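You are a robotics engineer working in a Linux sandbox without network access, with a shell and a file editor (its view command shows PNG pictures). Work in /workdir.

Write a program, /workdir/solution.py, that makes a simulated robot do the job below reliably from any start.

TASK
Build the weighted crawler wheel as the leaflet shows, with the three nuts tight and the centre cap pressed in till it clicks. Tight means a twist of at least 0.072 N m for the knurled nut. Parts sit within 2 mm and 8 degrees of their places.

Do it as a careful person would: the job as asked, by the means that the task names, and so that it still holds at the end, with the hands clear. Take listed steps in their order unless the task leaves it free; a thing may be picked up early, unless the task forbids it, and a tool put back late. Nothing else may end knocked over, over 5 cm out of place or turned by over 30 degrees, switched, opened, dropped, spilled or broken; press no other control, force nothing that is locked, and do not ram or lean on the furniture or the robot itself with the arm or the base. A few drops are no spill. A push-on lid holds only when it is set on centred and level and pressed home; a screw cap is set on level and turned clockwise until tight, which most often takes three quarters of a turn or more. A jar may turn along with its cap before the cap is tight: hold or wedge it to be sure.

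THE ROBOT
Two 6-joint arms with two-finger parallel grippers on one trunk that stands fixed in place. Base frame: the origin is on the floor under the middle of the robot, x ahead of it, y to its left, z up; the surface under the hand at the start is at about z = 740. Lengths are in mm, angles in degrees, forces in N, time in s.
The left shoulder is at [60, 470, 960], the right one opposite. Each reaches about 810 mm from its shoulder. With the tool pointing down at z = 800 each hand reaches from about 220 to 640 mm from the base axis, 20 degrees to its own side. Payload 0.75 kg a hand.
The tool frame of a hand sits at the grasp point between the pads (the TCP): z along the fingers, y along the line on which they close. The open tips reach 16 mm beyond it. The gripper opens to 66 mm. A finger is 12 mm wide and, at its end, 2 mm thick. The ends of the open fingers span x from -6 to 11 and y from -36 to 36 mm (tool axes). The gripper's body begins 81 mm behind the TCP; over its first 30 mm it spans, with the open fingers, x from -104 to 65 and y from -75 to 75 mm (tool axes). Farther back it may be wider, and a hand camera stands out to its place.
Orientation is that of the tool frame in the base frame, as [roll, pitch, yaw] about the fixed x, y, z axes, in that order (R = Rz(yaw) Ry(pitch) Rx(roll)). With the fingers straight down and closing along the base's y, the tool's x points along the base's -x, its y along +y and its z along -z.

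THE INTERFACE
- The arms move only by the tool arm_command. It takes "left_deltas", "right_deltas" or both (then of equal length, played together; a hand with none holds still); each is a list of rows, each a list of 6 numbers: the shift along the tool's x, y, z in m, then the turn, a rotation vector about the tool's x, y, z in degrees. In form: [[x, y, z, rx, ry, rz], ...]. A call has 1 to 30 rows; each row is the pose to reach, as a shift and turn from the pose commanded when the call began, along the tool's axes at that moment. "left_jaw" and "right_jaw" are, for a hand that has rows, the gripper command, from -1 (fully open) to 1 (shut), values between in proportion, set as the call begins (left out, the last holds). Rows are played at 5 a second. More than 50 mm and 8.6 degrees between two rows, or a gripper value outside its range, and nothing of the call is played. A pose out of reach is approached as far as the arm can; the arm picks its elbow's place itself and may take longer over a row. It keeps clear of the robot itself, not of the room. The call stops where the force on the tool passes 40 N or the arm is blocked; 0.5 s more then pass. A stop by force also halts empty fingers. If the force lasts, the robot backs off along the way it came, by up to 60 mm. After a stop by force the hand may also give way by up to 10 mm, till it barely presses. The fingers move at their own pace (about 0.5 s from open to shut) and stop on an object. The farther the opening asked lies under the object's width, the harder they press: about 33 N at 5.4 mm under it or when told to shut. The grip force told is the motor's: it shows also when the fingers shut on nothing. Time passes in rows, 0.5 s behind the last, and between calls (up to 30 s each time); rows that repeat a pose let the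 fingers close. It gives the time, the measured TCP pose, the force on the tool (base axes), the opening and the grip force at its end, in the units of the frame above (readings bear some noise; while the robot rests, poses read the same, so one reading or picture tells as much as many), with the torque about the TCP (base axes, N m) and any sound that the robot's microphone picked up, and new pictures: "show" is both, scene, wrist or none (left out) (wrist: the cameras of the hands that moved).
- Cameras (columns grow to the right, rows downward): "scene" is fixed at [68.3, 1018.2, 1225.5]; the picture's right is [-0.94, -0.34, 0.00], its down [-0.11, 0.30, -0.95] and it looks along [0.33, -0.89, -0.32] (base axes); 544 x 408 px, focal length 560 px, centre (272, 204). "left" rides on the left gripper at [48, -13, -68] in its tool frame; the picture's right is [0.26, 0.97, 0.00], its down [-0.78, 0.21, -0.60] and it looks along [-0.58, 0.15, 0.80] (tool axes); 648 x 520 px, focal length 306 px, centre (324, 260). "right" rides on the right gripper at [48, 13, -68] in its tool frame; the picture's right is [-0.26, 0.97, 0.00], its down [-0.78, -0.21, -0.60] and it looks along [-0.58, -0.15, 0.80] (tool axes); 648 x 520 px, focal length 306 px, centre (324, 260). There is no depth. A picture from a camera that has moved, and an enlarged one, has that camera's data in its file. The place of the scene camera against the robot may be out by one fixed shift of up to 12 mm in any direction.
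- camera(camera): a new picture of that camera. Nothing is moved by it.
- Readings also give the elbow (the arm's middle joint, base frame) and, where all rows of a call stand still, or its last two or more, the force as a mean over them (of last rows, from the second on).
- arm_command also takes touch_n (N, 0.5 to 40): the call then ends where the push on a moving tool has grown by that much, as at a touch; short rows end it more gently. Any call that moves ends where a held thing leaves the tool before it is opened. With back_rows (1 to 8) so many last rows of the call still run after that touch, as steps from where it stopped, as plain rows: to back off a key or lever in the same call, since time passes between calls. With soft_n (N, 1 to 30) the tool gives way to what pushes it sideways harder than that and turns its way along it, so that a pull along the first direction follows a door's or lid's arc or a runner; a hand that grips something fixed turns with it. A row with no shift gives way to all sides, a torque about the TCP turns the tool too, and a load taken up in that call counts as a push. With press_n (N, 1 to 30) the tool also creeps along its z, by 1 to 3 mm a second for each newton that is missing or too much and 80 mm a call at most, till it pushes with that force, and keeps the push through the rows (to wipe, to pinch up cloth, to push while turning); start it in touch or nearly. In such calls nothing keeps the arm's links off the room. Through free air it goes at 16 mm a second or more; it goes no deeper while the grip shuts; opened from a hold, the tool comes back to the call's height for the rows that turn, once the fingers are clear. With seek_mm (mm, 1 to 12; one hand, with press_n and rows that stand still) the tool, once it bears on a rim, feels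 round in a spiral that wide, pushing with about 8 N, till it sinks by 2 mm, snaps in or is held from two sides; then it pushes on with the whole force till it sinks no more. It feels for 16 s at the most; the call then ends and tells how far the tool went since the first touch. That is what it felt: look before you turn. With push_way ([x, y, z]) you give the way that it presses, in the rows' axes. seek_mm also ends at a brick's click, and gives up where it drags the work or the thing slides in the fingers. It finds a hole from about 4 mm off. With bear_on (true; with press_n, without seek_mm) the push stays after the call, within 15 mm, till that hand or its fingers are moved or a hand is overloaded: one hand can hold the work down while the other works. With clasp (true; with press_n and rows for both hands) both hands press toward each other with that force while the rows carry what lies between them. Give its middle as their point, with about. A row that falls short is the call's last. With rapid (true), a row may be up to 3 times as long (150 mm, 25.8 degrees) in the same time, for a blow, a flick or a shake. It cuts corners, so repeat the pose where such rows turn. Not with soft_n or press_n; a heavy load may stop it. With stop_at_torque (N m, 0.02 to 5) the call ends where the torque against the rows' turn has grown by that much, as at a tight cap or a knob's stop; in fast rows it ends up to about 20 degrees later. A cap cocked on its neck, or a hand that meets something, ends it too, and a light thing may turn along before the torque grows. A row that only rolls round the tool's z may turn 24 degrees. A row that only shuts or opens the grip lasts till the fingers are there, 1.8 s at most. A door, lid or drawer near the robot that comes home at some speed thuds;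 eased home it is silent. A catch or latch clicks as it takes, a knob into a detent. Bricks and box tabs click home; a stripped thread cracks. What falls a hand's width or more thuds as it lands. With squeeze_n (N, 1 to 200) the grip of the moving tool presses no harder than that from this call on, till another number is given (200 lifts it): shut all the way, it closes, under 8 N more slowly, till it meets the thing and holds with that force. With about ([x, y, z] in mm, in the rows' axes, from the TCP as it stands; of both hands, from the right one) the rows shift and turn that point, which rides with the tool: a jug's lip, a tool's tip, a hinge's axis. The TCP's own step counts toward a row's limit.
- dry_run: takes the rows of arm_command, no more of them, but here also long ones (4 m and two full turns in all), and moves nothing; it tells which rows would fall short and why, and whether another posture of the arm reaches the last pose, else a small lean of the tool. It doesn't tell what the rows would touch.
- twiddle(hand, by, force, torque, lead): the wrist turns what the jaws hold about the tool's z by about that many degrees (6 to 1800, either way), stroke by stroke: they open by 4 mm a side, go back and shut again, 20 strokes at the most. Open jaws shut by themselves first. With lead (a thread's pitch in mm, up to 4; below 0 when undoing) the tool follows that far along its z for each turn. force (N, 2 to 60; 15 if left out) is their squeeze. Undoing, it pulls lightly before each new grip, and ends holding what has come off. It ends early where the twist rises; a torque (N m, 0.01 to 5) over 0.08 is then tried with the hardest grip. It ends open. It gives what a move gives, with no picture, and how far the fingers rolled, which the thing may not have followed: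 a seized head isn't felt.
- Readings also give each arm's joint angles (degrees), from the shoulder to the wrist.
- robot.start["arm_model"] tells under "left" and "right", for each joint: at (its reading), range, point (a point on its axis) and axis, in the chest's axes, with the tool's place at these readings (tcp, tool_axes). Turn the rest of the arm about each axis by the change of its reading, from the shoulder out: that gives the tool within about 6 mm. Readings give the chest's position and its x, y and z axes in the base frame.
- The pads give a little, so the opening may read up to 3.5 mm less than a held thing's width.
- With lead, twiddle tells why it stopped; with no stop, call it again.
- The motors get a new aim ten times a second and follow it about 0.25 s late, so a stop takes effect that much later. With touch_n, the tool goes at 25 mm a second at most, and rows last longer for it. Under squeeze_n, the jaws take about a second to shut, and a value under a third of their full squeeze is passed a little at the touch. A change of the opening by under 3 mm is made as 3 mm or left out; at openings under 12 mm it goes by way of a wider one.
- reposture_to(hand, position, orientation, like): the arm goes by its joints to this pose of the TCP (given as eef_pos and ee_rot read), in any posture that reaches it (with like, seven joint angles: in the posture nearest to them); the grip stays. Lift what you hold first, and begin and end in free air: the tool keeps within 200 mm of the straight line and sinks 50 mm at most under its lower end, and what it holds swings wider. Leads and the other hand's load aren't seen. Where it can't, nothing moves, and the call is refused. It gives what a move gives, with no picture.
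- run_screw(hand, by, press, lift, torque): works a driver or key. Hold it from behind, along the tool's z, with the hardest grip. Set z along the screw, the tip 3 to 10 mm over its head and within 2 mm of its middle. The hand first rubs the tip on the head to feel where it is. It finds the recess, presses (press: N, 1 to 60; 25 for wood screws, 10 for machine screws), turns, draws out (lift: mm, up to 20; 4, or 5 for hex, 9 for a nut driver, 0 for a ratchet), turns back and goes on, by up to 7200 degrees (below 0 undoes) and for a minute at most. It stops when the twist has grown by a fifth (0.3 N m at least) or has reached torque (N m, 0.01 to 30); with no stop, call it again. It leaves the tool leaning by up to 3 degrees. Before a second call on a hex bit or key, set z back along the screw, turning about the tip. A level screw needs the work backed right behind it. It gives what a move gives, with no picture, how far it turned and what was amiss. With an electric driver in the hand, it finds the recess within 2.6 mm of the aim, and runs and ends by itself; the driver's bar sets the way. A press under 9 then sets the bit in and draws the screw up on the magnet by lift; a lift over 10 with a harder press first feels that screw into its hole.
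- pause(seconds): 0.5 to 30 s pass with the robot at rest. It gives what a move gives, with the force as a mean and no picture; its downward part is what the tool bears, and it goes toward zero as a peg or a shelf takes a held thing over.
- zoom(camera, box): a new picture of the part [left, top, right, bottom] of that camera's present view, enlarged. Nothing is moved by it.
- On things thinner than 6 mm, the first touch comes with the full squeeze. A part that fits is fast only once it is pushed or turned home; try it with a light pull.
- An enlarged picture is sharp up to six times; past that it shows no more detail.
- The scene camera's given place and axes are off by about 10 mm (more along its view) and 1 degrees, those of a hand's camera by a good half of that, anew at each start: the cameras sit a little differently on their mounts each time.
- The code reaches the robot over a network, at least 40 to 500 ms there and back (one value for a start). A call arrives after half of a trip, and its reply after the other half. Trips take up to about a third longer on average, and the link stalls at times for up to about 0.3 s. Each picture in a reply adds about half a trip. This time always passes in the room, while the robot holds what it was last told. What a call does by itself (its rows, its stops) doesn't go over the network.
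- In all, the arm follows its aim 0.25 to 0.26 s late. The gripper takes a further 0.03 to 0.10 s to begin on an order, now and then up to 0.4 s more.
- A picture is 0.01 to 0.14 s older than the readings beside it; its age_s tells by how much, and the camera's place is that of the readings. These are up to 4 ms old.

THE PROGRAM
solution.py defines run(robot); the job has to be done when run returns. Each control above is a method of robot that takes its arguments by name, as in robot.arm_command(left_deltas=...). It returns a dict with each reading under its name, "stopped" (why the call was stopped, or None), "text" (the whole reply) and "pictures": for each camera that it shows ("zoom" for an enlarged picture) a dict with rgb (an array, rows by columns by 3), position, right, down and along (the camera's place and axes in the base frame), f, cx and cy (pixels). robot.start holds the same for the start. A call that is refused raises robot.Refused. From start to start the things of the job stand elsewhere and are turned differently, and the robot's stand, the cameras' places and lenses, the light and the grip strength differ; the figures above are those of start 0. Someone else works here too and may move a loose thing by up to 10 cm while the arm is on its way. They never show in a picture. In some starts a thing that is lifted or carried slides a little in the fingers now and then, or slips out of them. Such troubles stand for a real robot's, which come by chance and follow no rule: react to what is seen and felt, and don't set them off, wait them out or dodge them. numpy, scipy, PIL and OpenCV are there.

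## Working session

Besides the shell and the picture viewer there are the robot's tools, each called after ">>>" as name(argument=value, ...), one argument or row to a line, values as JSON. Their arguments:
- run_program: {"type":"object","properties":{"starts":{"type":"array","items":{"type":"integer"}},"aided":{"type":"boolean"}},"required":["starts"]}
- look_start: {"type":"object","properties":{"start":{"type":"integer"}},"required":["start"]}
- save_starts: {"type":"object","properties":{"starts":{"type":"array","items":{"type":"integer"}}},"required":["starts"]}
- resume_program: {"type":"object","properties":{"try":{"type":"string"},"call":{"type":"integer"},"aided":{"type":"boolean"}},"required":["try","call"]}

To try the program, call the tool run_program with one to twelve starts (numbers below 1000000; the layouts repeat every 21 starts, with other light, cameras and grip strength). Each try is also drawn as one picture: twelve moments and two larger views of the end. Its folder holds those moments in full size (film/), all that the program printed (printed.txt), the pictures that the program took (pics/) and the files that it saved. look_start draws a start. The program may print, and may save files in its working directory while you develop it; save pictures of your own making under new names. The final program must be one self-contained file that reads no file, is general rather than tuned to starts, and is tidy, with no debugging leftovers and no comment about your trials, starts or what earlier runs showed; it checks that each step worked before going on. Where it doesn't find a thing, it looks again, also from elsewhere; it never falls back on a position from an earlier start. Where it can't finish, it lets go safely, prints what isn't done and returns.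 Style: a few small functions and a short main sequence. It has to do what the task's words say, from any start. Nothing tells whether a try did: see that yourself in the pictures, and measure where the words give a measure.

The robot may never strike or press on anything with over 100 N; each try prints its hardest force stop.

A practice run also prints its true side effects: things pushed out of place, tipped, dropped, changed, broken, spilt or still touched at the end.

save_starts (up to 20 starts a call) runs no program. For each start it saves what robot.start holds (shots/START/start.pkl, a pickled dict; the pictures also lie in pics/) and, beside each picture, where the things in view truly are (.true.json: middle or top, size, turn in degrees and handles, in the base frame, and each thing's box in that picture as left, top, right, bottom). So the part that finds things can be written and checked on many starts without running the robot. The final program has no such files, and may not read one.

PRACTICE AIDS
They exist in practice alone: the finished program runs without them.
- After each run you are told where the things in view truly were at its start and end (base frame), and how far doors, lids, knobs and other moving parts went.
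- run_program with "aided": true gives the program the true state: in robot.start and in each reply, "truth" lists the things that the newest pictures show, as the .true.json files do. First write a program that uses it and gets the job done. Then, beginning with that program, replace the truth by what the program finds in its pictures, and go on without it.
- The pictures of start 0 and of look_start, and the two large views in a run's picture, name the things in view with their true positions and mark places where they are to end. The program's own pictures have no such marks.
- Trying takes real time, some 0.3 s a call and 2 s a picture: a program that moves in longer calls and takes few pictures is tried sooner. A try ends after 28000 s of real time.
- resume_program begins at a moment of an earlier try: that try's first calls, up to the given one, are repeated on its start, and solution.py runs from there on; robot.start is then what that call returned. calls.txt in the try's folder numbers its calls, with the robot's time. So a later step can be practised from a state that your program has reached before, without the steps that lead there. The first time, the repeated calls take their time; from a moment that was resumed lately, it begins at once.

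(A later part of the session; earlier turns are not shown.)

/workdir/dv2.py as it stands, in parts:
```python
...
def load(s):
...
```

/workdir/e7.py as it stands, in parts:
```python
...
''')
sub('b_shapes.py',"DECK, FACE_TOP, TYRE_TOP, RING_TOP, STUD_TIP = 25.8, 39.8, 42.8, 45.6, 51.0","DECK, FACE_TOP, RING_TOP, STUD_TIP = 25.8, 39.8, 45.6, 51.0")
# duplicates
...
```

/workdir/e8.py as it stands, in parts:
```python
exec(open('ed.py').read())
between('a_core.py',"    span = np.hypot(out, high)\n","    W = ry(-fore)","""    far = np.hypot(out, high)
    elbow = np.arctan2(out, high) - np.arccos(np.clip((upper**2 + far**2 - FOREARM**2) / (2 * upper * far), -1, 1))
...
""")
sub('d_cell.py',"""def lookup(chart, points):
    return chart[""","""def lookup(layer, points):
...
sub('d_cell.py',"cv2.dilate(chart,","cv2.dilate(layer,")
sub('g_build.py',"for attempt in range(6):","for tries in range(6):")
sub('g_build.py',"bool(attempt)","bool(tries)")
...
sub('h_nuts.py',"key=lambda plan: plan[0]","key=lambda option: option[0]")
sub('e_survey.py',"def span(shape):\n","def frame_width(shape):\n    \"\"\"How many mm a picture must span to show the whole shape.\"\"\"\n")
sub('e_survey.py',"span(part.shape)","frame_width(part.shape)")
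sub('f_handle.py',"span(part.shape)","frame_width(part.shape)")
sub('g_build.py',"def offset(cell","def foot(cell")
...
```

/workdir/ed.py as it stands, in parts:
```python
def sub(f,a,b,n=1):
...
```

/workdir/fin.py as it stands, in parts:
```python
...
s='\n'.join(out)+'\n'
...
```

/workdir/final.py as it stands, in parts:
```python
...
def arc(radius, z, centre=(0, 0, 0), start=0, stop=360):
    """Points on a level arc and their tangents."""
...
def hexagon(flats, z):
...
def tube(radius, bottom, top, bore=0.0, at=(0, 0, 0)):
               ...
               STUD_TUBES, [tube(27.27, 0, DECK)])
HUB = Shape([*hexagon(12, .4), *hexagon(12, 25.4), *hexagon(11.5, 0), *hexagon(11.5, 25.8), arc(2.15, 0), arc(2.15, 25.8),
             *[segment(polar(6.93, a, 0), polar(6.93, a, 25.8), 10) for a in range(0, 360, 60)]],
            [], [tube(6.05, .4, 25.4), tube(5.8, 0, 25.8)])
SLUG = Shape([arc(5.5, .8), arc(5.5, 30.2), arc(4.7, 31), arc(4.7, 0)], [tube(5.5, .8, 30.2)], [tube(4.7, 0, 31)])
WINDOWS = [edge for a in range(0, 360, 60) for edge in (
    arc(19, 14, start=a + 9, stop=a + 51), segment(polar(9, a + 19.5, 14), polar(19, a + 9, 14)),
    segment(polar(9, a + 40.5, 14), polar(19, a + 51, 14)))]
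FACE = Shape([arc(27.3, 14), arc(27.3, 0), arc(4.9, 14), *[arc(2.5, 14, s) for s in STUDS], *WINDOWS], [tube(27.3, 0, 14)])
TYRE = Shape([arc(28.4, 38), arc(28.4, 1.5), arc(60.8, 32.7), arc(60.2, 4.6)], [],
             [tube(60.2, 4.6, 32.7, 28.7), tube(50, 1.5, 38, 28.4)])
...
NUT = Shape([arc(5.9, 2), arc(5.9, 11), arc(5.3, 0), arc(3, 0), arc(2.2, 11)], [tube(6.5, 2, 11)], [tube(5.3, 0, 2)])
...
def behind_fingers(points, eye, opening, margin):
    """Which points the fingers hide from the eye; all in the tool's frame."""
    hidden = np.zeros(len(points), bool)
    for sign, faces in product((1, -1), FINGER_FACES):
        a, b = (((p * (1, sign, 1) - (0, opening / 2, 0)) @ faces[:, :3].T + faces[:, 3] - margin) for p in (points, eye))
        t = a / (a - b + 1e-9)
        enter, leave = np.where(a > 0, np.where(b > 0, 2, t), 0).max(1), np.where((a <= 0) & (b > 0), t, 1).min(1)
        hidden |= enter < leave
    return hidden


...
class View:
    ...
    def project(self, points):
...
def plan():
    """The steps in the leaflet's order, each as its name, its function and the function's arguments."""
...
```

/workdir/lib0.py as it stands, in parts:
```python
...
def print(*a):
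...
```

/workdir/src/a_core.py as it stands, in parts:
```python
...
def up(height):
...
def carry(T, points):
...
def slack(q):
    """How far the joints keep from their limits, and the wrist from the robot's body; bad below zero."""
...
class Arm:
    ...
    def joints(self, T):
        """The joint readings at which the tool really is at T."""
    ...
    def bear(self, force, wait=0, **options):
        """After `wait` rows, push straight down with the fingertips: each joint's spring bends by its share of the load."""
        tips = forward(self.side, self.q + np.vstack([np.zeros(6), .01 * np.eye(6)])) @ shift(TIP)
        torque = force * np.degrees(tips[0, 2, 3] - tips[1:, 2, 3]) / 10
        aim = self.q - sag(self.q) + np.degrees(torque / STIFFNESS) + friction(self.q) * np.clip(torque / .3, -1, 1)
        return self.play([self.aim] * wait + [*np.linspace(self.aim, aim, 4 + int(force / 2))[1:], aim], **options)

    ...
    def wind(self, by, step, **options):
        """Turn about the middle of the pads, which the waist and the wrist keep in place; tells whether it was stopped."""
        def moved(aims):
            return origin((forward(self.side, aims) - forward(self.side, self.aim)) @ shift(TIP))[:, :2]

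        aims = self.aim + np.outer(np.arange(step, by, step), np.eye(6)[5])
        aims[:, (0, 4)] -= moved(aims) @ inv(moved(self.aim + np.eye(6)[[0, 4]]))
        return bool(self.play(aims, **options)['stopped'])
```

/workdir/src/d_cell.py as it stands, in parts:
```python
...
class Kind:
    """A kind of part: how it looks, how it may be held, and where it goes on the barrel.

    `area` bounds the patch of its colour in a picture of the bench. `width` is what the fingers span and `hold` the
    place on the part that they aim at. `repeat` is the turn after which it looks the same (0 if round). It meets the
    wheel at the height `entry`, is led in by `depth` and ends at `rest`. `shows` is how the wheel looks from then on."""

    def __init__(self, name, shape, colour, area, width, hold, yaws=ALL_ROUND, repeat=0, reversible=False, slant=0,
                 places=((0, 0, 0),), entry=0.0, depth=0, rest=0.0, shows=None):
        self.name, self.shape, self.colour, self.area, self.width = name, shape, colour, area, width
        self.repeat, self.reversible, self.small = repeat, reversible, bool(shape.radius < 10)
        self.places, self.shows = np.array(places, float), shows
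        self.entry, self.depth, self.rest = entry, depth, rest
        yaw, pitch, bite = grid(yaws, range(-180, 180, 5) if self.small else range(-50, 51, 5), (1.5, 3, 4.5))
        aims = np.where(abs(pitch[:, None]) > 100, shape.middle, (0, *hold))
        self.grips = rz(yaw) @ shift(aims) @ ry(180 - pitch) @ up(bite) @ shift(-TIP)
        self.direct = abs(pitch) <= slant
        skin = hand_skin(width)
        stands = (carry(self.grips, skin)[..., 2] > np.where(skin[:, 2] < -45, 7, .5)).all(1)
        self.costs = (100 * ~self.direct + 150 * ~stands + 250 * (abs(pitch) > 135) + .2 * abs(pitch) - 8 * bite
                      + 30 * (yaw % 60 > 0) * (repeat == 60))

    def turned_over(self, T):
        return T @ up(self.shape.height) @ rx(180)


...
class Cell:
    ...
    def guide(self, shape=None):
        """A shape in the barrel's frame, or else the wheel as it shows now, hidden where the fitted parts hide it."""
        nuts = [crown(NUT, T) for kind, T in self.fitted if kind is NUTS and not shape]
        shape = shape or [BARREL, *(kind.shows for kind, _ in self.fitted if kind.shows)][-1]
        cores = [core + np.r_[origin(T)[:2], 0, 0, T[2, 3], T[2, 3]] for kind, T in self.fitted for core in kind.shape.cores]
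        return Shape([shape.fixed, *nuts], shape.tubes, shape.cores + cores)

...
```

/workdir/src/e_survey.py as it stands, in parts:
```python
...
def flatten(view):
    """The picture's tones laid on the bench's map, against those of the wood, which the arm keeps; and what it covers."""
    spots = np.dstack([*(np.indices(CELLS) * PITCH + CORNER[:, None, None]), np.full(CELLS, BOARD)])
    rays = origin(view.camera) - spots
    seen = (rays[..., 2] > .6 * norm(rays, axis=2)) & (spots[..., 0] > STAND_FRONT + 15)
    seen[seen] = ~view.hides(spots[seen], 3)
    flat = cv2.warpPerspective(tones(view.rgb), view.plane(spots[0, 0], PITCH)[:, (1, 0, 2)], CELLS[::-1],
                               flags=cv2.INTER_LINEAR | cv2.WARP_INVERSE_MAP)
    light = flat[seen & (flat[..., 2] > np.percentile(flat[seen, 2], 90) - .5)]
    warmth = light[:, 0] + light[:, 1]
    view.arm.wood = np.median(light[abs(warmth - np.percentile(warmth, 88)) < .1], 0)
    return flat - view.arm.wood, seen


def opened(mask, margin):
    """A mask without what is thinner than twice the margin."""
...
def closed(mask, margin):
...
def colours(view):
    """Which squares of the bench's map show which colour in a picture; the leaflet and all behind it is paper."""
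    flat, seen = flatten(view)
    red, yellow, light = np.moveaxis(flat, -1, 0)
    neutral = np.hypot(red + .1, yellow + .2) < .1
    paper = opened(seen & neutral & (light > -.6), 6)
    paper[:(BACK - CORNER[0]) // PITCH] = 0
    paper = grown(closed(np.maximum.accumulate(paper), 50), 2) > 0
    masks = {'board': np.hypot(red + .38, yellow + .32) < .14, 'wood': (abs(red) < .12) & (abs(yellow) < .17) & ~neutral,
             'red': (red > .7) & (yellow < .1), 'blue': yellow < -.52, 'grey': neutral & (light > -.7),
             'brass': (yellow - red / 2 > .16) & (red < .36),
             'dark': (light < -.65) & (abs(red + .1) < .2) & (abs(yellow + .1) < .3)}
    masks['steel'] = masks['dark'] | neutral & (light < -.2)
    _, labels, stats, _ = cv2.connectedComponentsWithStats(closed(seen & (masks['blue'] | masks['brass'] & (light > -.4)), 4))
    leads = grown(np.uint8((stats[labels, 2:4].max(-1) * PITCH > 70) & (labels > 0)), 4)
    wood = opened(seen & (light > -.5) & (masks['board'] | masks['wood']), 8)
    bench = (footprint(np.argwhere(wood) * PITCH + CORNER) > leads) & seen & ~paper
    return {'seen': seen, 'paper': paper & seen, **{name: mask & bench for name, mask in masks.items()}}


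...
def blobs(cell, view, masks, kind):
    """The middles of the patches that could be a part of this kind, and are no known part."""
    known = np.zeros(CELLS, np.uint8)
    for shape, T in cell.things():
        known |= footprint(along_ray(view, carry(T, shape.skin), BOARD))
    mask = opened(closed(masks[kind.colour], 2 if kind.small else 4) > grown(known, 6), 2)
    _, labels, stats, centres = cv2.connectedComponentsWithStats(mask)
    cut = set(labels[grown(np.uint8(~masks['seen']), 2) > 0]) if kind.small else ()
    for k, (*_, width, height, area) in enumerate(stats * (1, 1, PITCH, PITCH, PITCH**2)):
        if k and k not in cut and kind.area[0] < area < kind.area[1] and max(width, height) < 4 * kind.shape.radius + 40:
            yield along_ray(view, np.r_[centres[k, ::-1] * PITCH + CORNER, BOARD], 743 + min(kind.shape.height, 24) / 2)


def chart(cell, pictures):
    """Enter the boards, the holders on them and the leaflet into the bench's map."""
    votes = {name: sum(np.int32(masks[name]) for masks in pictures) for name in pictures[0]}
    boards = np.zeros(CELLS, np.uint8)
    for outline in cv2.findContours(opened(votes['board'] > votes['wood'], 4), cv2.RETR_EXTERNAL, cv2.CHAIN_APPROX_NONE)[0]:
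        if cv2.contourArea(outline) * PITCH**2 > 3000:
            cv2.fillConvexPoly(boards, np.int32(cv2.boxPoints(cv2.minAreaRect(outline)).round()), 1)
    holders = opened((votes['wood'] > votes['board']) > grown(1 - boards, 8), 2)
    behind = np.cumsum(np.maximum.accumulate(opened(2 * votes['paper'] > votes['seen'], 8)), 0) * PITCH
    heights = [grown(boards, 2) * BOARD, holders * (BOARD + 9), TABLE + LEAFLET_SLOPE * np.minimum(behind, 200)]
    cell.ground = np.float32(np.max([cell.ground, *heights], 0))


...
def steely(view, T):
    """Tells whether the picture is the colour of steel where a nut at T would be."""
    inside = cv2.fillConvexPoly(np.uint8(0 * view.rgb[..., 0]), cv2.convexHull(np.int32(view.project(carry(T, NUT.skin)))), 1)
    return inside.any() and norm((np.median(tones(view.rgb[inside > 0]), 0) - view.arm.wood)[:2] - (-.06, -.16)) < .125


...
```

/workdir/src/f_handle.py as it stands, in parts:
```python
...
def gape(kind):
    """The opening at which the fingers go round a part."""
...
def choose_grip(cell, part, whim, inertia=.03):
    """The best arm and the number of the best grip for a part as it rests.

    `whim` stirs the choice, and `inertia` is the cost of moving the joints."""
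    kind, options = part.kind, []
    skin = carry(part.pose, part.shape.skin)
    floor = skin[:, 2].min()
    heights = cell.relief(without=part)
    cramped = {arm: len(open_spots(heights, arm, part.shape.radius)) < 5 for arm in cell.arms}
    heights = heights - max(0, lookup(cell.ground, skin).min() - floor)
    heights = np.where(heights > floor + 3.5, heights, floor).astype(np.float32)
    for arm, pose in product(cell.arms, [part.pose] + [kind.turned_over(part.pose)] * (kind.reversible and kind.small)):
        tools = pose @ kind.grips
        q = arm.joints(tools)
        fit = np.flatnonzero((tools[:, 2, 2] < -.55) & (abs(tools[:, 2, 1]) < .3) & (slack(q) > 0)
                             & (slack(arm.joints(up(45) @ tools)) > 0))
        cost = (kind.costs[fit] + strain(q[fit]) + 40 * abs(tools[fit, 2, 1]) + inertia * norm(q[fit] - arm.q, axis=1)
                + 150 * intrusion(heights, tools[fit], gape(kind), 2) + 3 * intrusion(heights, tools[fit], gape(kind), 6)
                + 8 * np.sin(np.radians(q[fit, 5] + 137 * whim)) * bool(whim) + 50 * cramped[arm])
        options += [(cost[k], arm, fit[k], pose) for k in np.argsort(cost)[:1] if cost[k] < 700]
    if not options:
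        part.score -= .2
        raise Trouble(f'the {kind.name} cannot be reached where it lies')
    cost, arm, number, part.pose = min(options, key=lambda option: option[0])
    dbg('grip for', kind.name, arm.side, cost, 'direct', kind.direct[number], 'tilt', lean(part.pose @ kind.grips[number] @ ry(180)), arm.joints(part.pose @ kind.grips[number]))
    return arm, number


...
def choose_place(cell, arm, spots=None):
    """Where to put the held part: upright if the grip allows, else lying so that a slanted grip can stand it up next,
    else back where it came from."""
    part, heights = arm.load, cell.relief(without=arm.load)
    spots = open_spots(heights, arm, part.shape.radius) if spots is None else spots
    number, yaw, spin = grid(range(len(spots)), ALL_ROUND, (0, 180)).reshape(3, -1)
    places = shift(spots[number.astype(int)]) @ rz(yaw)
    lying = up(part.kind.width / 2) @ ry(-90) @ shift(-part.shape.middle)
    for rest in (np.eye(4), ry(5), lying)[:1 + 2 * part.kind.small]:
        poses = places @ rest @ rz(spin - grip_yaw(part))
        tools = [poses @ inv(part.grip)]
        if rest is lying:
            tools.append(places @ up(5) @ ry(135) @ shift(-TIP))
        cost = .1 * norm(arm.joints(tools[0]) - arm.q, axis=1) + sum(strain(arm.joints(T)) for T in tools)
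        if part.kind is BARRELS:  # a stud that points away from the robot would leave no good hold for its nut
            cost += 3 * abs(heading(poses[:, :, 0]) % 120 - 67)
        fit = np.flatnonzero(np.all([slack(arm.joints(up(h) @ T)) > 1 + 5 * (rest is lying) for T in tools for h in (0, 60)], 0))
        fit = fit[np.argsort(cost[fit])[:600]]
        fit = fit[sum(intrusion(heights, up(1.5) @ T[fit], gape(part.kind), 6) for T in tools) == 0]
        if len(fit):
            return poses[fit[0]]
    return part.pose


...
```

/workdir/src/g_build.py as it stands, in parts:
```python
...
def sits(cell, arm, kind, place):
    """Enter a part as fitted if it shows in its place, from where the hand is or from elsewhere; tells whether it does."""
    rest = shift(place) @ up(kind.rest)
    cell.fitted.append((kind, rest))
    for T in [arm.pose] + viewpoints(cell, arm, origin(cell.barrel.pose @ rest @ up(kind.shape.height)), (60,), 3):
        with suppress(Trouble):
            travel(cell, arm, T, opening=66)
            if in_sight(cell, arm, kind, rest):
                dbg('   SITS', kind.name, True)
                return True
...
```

```bash
cd /workdir; cat > e9.py <<'E'
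exec(open('ed.py').read())
sub('a_core.py',"After `wait` rows, push straight down with the fingertips: each joint's spring bends by its share of the load.","After `wait` rows, push straight down with the fingertips, each joint bending by its share of the load.")
sub('a_core.py',"Turn about the middle of the pads, which the waist and the wrist keep in place; tells whether it was stopped.","Turn about the middle of the pads, which waist and wrist keep in place; tells whether it was stopped.")
sub('b_shapes.py',"""*hexagon(11.5, 25.8), arc(2.15, 0), arc(2.15, 25.8),
""","""*hexagon(11.5, 25.8),
             arc(2.15, 0), arc(2.15, 25.8),
""")
sub('b_shapes.py',"*WINDOWS], [tube(27.3, 0, 14)])","*WINDOWS],\n             [tube(27.3, 0, 14)])")
sub('b_shapes.py',"(((p * (1, sign, 1) - (0, opening / 2, 0)) @ faces[:, :3].T + faces[:, 3] - margin) for p in (points, eye))","((p * (1, sign, 1) - (0, opening / 2, 0)) @ faces[:, :3].T + faces[:, 3] - margin for p in (points, eye))")
sub('d_cell.py',"`shows` is how the wheel looks from then on.","`shows` is the wheel's look from then on.")
sub('d_cell.py',"T[2, 3], T[2, 3]] for kind, T in self.fitted for core","T[2, 3], T[2, 3]]\n                 for kind, T in self.fitted for core")
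sub('e_survey.py',"The picture's tones laid on the bench's map, against those of the wood, which the arm keeps; and what it covers.","The picture's tones on the bench's map, against those of the wood, which the arm keeps; and what it covers.")
sub('e_survey.py',"< .14, 'wood':","< .14,\n             'wood':")
sub('e_survey.py',"    _, labels, stats, _ = cv2.connectedComponentsWithStats(closed(seen & (masks['blue'] | masks['brass'] & (light > -.4)), 4))",
"    gaudy = closed(seen & (masks['blue'] | masks['brass'] & (light > -.4)), 4)\n    _, labels, stats, _ = cv2.connectedComponentsWithStats(gaudy)")
sub('e_survey.py',"        if k and k not in cut and kind.area[0] < area < kind.area[1] and max(width, height) < 4 * kind.shape.radius + 40:",
"        sized = kind.area[0] < area < kind.area[1] and max(width, height) < 4 * kind.shape.radius + 40\n        if k and k not in cut and sized:")
sub('e_survey.py',"    for outline in cv2.findContours(opened(votes['board'] > votes['wood'], 4), cv2.RETR_EXTERNAL, cv2.CHAIN_APPROX_NONE)[0]:",
"    painted = opened(votes['board'] > votes['wood'], 4)\n    for outline in cv2.findContours(painted, cv2.RETR_EXTERNAL, cv2.CHAIN_APPROX_NONE)[0]:")
sub('e_survey.py',"    inside = cv2.fillConvexPoly(np.uint8(0 * view.rgb[..., 0]), cv2.convexHull(np.int32(view.project(carry(T, NUT.skin)))), 1)",
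"    hull = cv2.convexHull(np.int32(view.project(carry(T, NUT.skin))))\n    inside = cv2.fillConvexPoly(np.uint8(0 * view.rgb[..., 0]), hull, 1)")
sub('f_handle.py',"gape(kind), 2) + 3 * intrusion","gape(kind), 2)\n                + 3 * intrusion")
sub('f_handle.py',"        fit = np.flatnonzero(np.all([slack(arm.joints(up(h) @ T)) > 1 + 5 * (rest is lying) for T in tools for h in (0, 60)], 0))",
"        least = np.min([slack(arm.joints(up(height) @ T)) for T in tools for height in (0, 60)], 0)\n        fit = np.flatnonzero(least > 1 + 5 * (rest is lying))")
sub('g_build.py',"Enter a part as fitted if it shows in its place, from where the hand is or from elsewhere; tells whether it does.","Enter a part as fitted if it shows in its place, from here or from elsewhere; tells whether it does.")
E
python e9.py; python fin.py final.py | tail -2; awk 'length>120{print FNR": "$0}' final.py; python -m py_compile final.py; sed -n 1270,1625p final.py
```

```text
UNDEFINED line {'speed'}
1625 lines; longest 120 [] functions 158
    def worth(step):
        q = arm.joints(T @ shift(step))
        return min(.8, 1 - View(arm, q).hides(points).mean()) - norm(step) / 400 - (slack(q) < 0)

    return T @ shift(max(block(range(-60, 31, 10), range(-90, 91, 15), [0]), key=worth))


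def levelled(T):
    """The pose set flat on the table."""
    return shift((*origin(T)[:2], TABLE)) @ rz(heading(T[:, 0]))


def sight_wheel(cell, arm, reach):
    """Measure the wheel's place, which may be off by `reach`; gives the picture if the wheel was seen within that."""
    guide, turns = cell.guide(), np.arange(-21, 22, 7) if reach < 10 else np.arange(-56, 60, 7)
    view = snap(arm, origin(cell.barrel.pose @ up(guide.height - 15)), 74 + 2 * reach)
    prior = levelled(cell.barrel.pose)
    T, score = locate(view, guide, prior @ rz(turns), reach, UPRIGHT)
    if score > .5 and norm(origin(T - prior)[:2]) < reach:
        cell.barrel.pose = T
        return view
    return None


def check_wheel(cell, arm):
    """Measure the wheel's place from close by, with a wider search if it has been moved; gives the picture."""
    view = sight_wheel(cell, arm, 7) or sight_wheel(cell, arm, 45) and sight_wheel(cell, arm, 7)
    if not view:
        raise Trouble('the wheel is not where it was')
    return view


def find_wheel(cell):
    """Look for the wheel from high above."""
    arm = nearest_arm(cell, cell.barrel.middle)
    look_at(cell, arm, cell.barrel.middle)
    if not (sight_wheel(cell, arm, 30) or sight_wheel(cell, arm, 120)):
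        raise Trouble('the wheel is not to be seen')


def choose_seat(cell, arm, place):
    """The held part's pose in the barrel's frame, at no height, with the turn that suits the arm best
    and keeps the opening fingers off the studs and nuts."""
    part, kind = arm.load, arm.load.kind
    seats = shift(place) @ rz(np.arange(0, 360, kind.repeat or 15) - (0 if kind.repeat else grip_yaw(part)))
    q = arm.joints(tool_at(cell, arm, seats, kind.entry))
    if slack(q).max() < -1:
        raise Trouble('the wheel is out of reach')
    tall = (6.5, RING_TOP + 11) if kind is CAPS else (2, STUD_TIP)
    tops = np.vstack([arc(*tall, stud)[:, :3] for stud in STUDS])
    room = off_fingers(carry(part.grip @ inv(seats @ up(kind.entry - (kind.depth or 6))), tops), kind.width + GAP)
    cost = abs(q[:, 5] + 150) if kind is NUTS else strain(q) - 10 * np.minimum(room, 4)
    return seats[np.argmin(cost + 1000 * (slack(q) < -1))]


def line_up(cell, arm, place):
    """Measure the held part against the wheel from above its place; gives its seat."""
    seat = choose_seat(cell, arm, place)
    travel(cell, arm, vantage(cell, arm, raised(cell, arm, tool_at(cell, arm, seat, STUD_TIP))))
    if not check_grip(arm):
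        raise Trouble(f'the {arm.load.kind.name} does not sit well in the fingers')
    check_wheel(cell, arm)
    return seat


def tool_at(cell, arm, seat, height):
    return cell.barrel.pose @ seat @ up(height) @ inv(arm.load.grip)


def foot(cell, arm, seat):
    """Where the held part's foot is, seen from its seat."""
    return origin(inv(cell.barrel.pose @ seat) @ arm.pose @ arm.load.grip)


def peck(cell, arm, seat):
    """Lower the held part gently at its place until it goes in; tells whether it did."""
    kind = arm.load.kind
    arm.line(*tool_at(cell, arm, seat, np.array([STUD_TIP + 12, kind.entry + 9, kind.entry + 4])))
    lead = -.3 * foot(cell, arm, seat) * (1, 1, 0)
    for tries in range(6):
        heights = kind.entry + np.array([4] * 2 * bool(tries) + [3, 2, .5, -1, -3, -4.5])
        arm.line(*tool_at(cell, arm, seat @ shift(lead + polar(.6 * (tries > 1), 137 * tries)), heights))
        off = foot(cell, arm, seat)
        if off[2] < kind.entry - 2.3 if kind is not NUTS else norm(off[:2]) < 1.3:
            return True
        lead -= .35 * np.clip(off, -2, 2) * (1, 1, 0)
    return False


def insert(cell, arm, place):
    """Line the held part up with its place and lower it in."""
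    kind = arm.load.kind
    for _ in range(3):
        seat = line_up(cell, arm, place)
        if peck(cell, arm, seat):
            if kind.depth:
                arm.line(up(kind.entry - kind.depth - foot(cell, arm, seat)[2]) @ arm.pose, speed=3)
            return holds(arm)
    raise Trouble(f'the {kind.name} does not go into its place')


def over(cell, arm, spot, height, roll=0):
    """The tool straight over a spot of the wheel, with its fingertips at a height and its last joint at `roll`."""
    return pointing(arm.side, carry(cell.barrel.pose, [spot + (0, 0, height)])[0], spin=roll) @ shift(-TIP)


def push_home(cell, arm, kind):
    """Push down, between the studs, on a part that may have stuck on them."""
    cell.barrel.pose = levelled(cell.barrel.pose)
    for spot in -STUDS:
        top = over(cell, arm, spot, kind.rest + kind.shape.height)
        travel(cell, arm, top, opening=0)
        arm.line(*up(np.array([18, -3, 20])) @ top, speed=4)


def in_sight(cell, arm, kind, rest):
    """Tells whether the camera sees a part at its rest on the wheel."""
    edges, top = cell.guide(Shape([crown(kind.shape, rest)])), rest @ up(kind.shape.height)
    view = check_wheel(cell, arm)
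    pose, score = refine([(view, edges)], cell.barrel.pose, np.array([2., 2, 2, 1, 1, 1]))
    seen, due = origin(inv(view.camera) @ np.array([pose, cell.barrel.pose]) @ top)
    miss = norm(seen * due[2] / seen[2] - due)
    return score > .45 and miss < 1.6 and cell.barrel.pose[2, 3] < TABLE + 4


def sits(cell, arm, kind, place):
    """Enter a part as fitted if it shows in its place, from here or from elsewhere; tells whether it does."""
    rest = shift(place) @ up(kind.rest)
    cell.fitted.append((kind, rest))
    for T in [arm.pose] + viewpoints(cell, arm, origin(cell.barrel.pose @ rest @ up(kind.shape.height)), (60,), 3):
        with suppress(Trouble):
            travel(cell, arm, T, opening=66)
            if in_sight(cell, arm, kind, rest):
                return True
    cell.fitted.pop()
    return False


# ---------------------------------------------------------------- the nuts and the cap

TWIST, LEAST_TWIST = .12, .09  # N m: well over the 0.072 asked for, as the arm feels a twist only roughly
THREAD = .7
ROLLS = np.arange(-160, 151, 10)
HAND_BOXES = np.array([(-7, 12, 20, 16), (-14, 16, 29, 0), (-21, 21, 39, -20), (-25, 21, 44, -37),
                       (-46, 52, 92, -67), (24, 79, 42, -47), (-124, -18, 48, -89)])


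def start_thread(arm):
    """Give the held nut its first third of a turn, gently."""
    arm.jaws(0, squeeze_n=10)
    arm.wind(120, 8.3)


def stroke(cell, arm, stud, first, by, step, twist=TWIST):
    """Grip the last nut afresh and turn it; gives how far the hand turned, and whether the twist stopped it.

    The hand bears down a little, or the nut would lift the wheel off the bench."""
    descend(arm, over(cell, arm, stud, RING_TOP + 5.5, first))
    try:
        arm.bear(6, wait=4, opening=0)
        start = arm.q[5]
        stopped = gripping(arm, NUTS) and arm.wind(by, step, stop_at_torque=twist)
        turned, gripped = arm.q[5] - start, gripping(arm, NUTS)
    finally:
        arm.line(*[arm.pose] * 3, up(12) @ arm.pose, opening=24)
    if arm.unsure:
        arm.aim = arm.q - sag(arm.q)
    arm.roll(first)
    if not gripped:
        raise Trouble('the fingers have lost hold of a nut')
    cell.fitted[-1] = NUTS, shift((*stud[:2], max(RING_TOP, cell.fitted[-1][1][2, 3] - THREAD * turned / 360)))
    return turned, stopped


def clearance(points):
    """How far points, in a tool's frame, keep from that hand, a margin round its body and the space behind it."""
    x, y, z = np.moveaxis(points[..., None, :], -1, 0)
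    back, front, side, low = HAND_BOXES.T
    gaps = np.maximum(0, [np.maximum(back - x, x - front), abs(y) - side, z - low])
    return norm(gaps, axis=0).min((-1, -2))


def withdrawn(tool):
    return up(25) @ tool @ up(-50)


def holding_poses(cell, stud):
    """Ways to lay the shut fingertips on the ring across from a stud."""
    aside, yaw, tilt, spin = grid((-20, -10, 0, 10, 20), range(-75, 76, 15), (56, 64, 68, 72), range(-180, 180, 15))
    spots = carry(cell.barrel.pose, polar(24, heading(-stud) + aside, RING_TOP))
    tools = shift(spots) @ rz(heading(origin(cell.barrel.pose) - spots) + yaw) @ ry(180 - tilt) @ rz(spin) @ shift(-TIP)
    dip = spots[:, 2] - carry(tools, hand_skin(0)[:-len(BODY_SKIN)])[..., 2].min(1)
    tools = up(dip) @ tools
    tall = cell.relief() * (cell.relief() > cell.barrel.pose[2, 3] + RING_TOP + 3)
    return tools[(dip < 5) & (intrusion(cell.relief(without=cell.barrel), up(-8) @ tools, 0, 4) == 0)
                 & (intrusion(tall, up(-1) @ tools, 0, 2) == 0)]


def plan_hold(cell, stud):
    """Which hand can hold the wheel and at what pose, and which can turn the nut by 90 degrees and from what roll."""
    tools, plans = holding_poses(cell, stud), []
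    for holder, turner in (cell.arms, cell.arms[::-1]):
        q = holder.joints(tools)
        fit = (slack(q) > 0) & (slack(holder.joints(withdrawn(tools))) > 0)
        turning = over(cell, turner, stud, RING_TOP + 5, ROLLS)
        for tool, cost in zip(tools[fit], strain(q[fit]) / 3):
            room = sliding_window_view(clearance(carry(inv(turning) @ tool, hand_skin(0))), 10).min(1)
            if room.max() > 3 and slack(turner.joints(turning)).max() > -1:
                plans.append((room.max() - cost, holder, tool, turner, ROLLS[np.argmax(room)]))
    return max(plans, key=lambda option: option[0])[1:] if plans else None


def run_down(cell, stud):
    """Spin the last nut down to a little short of the ring; gives the plan for holding the wheel.

    As long as there is no such plan, the nut is turned on, so that it takes the wheel along."""
    arm = nearest_arm(cell, carry(cell.barrel.pose, [stud])[0])
    for count in range(24):
        high = cell.fitted[-1][1][2, 3] > RING_TOP + .3
        hold = not high and plan_hold(cell, stud)
        if hold:
            return hold
        if not count:
            travel(cell, arm, over(cell, arm, stud, STUD_TIP + 14, -125), opening=24)
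        check_wheel(cell, arm)
        stroke(cell, arm, stud, -125, *((245, 8.3) if high else (55, 4, 1)))
    raise Trouble('a nut does not run down its stud')


def press_down(arm):
    """Press on what lies under the fingertips until the arm reads about 15 N."""
    for force in (7, 10, 13, 16):
        reading = arm.bear(force)[arm.side + '_ft_force'][2]
        if reading > 14:
            return


def turn_tight(cell, holder, arm, stud, first):
    """Turn the last nut by slow strokes till it resists with the twist asked, and soon again in a fresh grip.

    The late strokes ask for less, as weak fingers slip round the nut."""
    stopped = False
    for count, twist in enumerate(np.interp(range(16), (4, 9), (TWIST, LEAST_TWIST))):
        if stopped or not count:
            press_down(holder)
        sight_wheel(cell, arm, 7)
        before, (turned, stopped) = stopped, stroke(cell, arm, stud, first, 92, 3, float(twist))
        if before and stopped and turned < 50:
            print(f'A nut is tight: it resists {twist:.3f} N m.')
            return
    raise Trouble('a nut is not tight yet')


def tighten(cell, stud):
    """Run the last nut down, and make it tight while the other hand keeps the wheel from turning along."""
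    holder, hold, arm, first = run_down(cell, stud)
    travel(cell, holder, withdrawn(hold), opening=0)
    holder.line(*up(np.array([25, 10, 5, 2, 0, -2])) @ hold)
    arm.parked = False
    above = raised(cell, arm, over(cell, arm, stud, STUD_TIP + 14, first))
    away = shift(polar(120, heading(SHOULDER[arm.side] - origin(above))))
    try:
        swing(cell, arm, away @ above, opening=24)
        arm.line(above)
        check_wheel(cell, arm)
        turn_tight(cell, holder, arm, stud, first)
    finally:
        arm.line(raised(cell, arm, arm.pose), away @ raised(cell, arm, arm.pose))
        holder.line(up(12) @ holder.pose, withdrawn(hold))
    cell.fitted[-1] = NUTS, shift(stud) @ up(RING_TOP)


def click_home(arm):
    """Press the held cap in, harder each time, till it clicks."""
    for force in (6, 10, 14, 18, 23):
        if not arm.snapped:
            arm.bear(force)
    arm.line(arm.pose)
    if not arm.snapped:
        raise Trouble('the cap does not click')


# ---------------------------------------------------------------- the job

def fit_part(cell, kind, place):
    """Fetch a part, put it into its place on the wheel and see that it sits there."""
    if astray(cell) and all(fitted in (HUBS, SLUGS) for fitted, _ in cell.fitted):
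        bring_barrel(cell)
    arm = fetch(cell, kind)
    part = arm.load
    try:
        insert(cell, arm, place)
        if kind is NUTS:
            start_thread(arm)
        if kind is CAPS:
            click_home(arm)
        cell.lose(part)
        let_go(cell, arm, 12 if kind is FACES else GAP)
    except Trouble:  # a part that is gone from the fingers may still have slid into its place
        free_hand(cell, arm)
        if part in cell.loose or kind is CAPS and not arm.snapped:
            raise
    seated = sits(cell, arm, kind, place)
    if not seated and kind in (FACES, RINGS):
        push_home(cell, arm, kind)
        seated = sits(cell, arm, kind, place)
    if not seated:
        raise Trouble(f'the {kind.name} does not sit in its place')


def recover(cell):
    """After a setback, empty the hands and make sure of the wheel's place."""
    for arm in cell.arms:
        free_hand(cell, arm)
    if len({s[0] for s in cell.sightings}) == 2:
        find_wheel(cell)


def attempt(cell, name, step, *arguments):
    """Do a step, with up to five more tries; tells whether it was done."""
    for tries in range(6):
        try:
            if tries:
                recover(cell)
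            step(cell, *arguments)
            return True
        except FAULTS as fault:
            print(f'Could not {name}: {fault}.')
            cell.setbacks += 1
    return False


def plan():
    """The steps in the leaflet's order, each as its name, its function and the function's arguments."""
    steps = [('learn the arms', learn_arms), ('find the parts', survey), ('set the barrel up', bring_barrel)]
    for kind in HUBS, SLUGS, FACES, TYRES, RINGS, NUTS, CAPS:
        for place in kind.places:
            steps.append((f'fit a {kind.name}', fit_part, kind, place))
            if kind is NUTS:
                steps.append(('tighten a nut', tighten, place))
    return steps


def stand_clear(cell):
    """Put down whatever is still held, and take both hands away from the work."""
    for arm, action in product(cell.arms, (free_hand, park)):
        with suppress(*FAULTS):
            action(cell, arm)


def run(robot):
    cell, steps = Cell(robot), plan()
    while steps and attempt(cell, *steps[0]):
        steps.pop(0)
    stand_clear(cell)
    print('Not done: ' + '; '.join(step[0] for step in steps) if steps else 'The wheel is built.')
```

```bash
cd /workdir; cp final.py solution.py; cp final.py final_v1.py; cp -r src src_v1; python -c "
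import solution as s; print(len(s.plan()))"
```

```text
20
```

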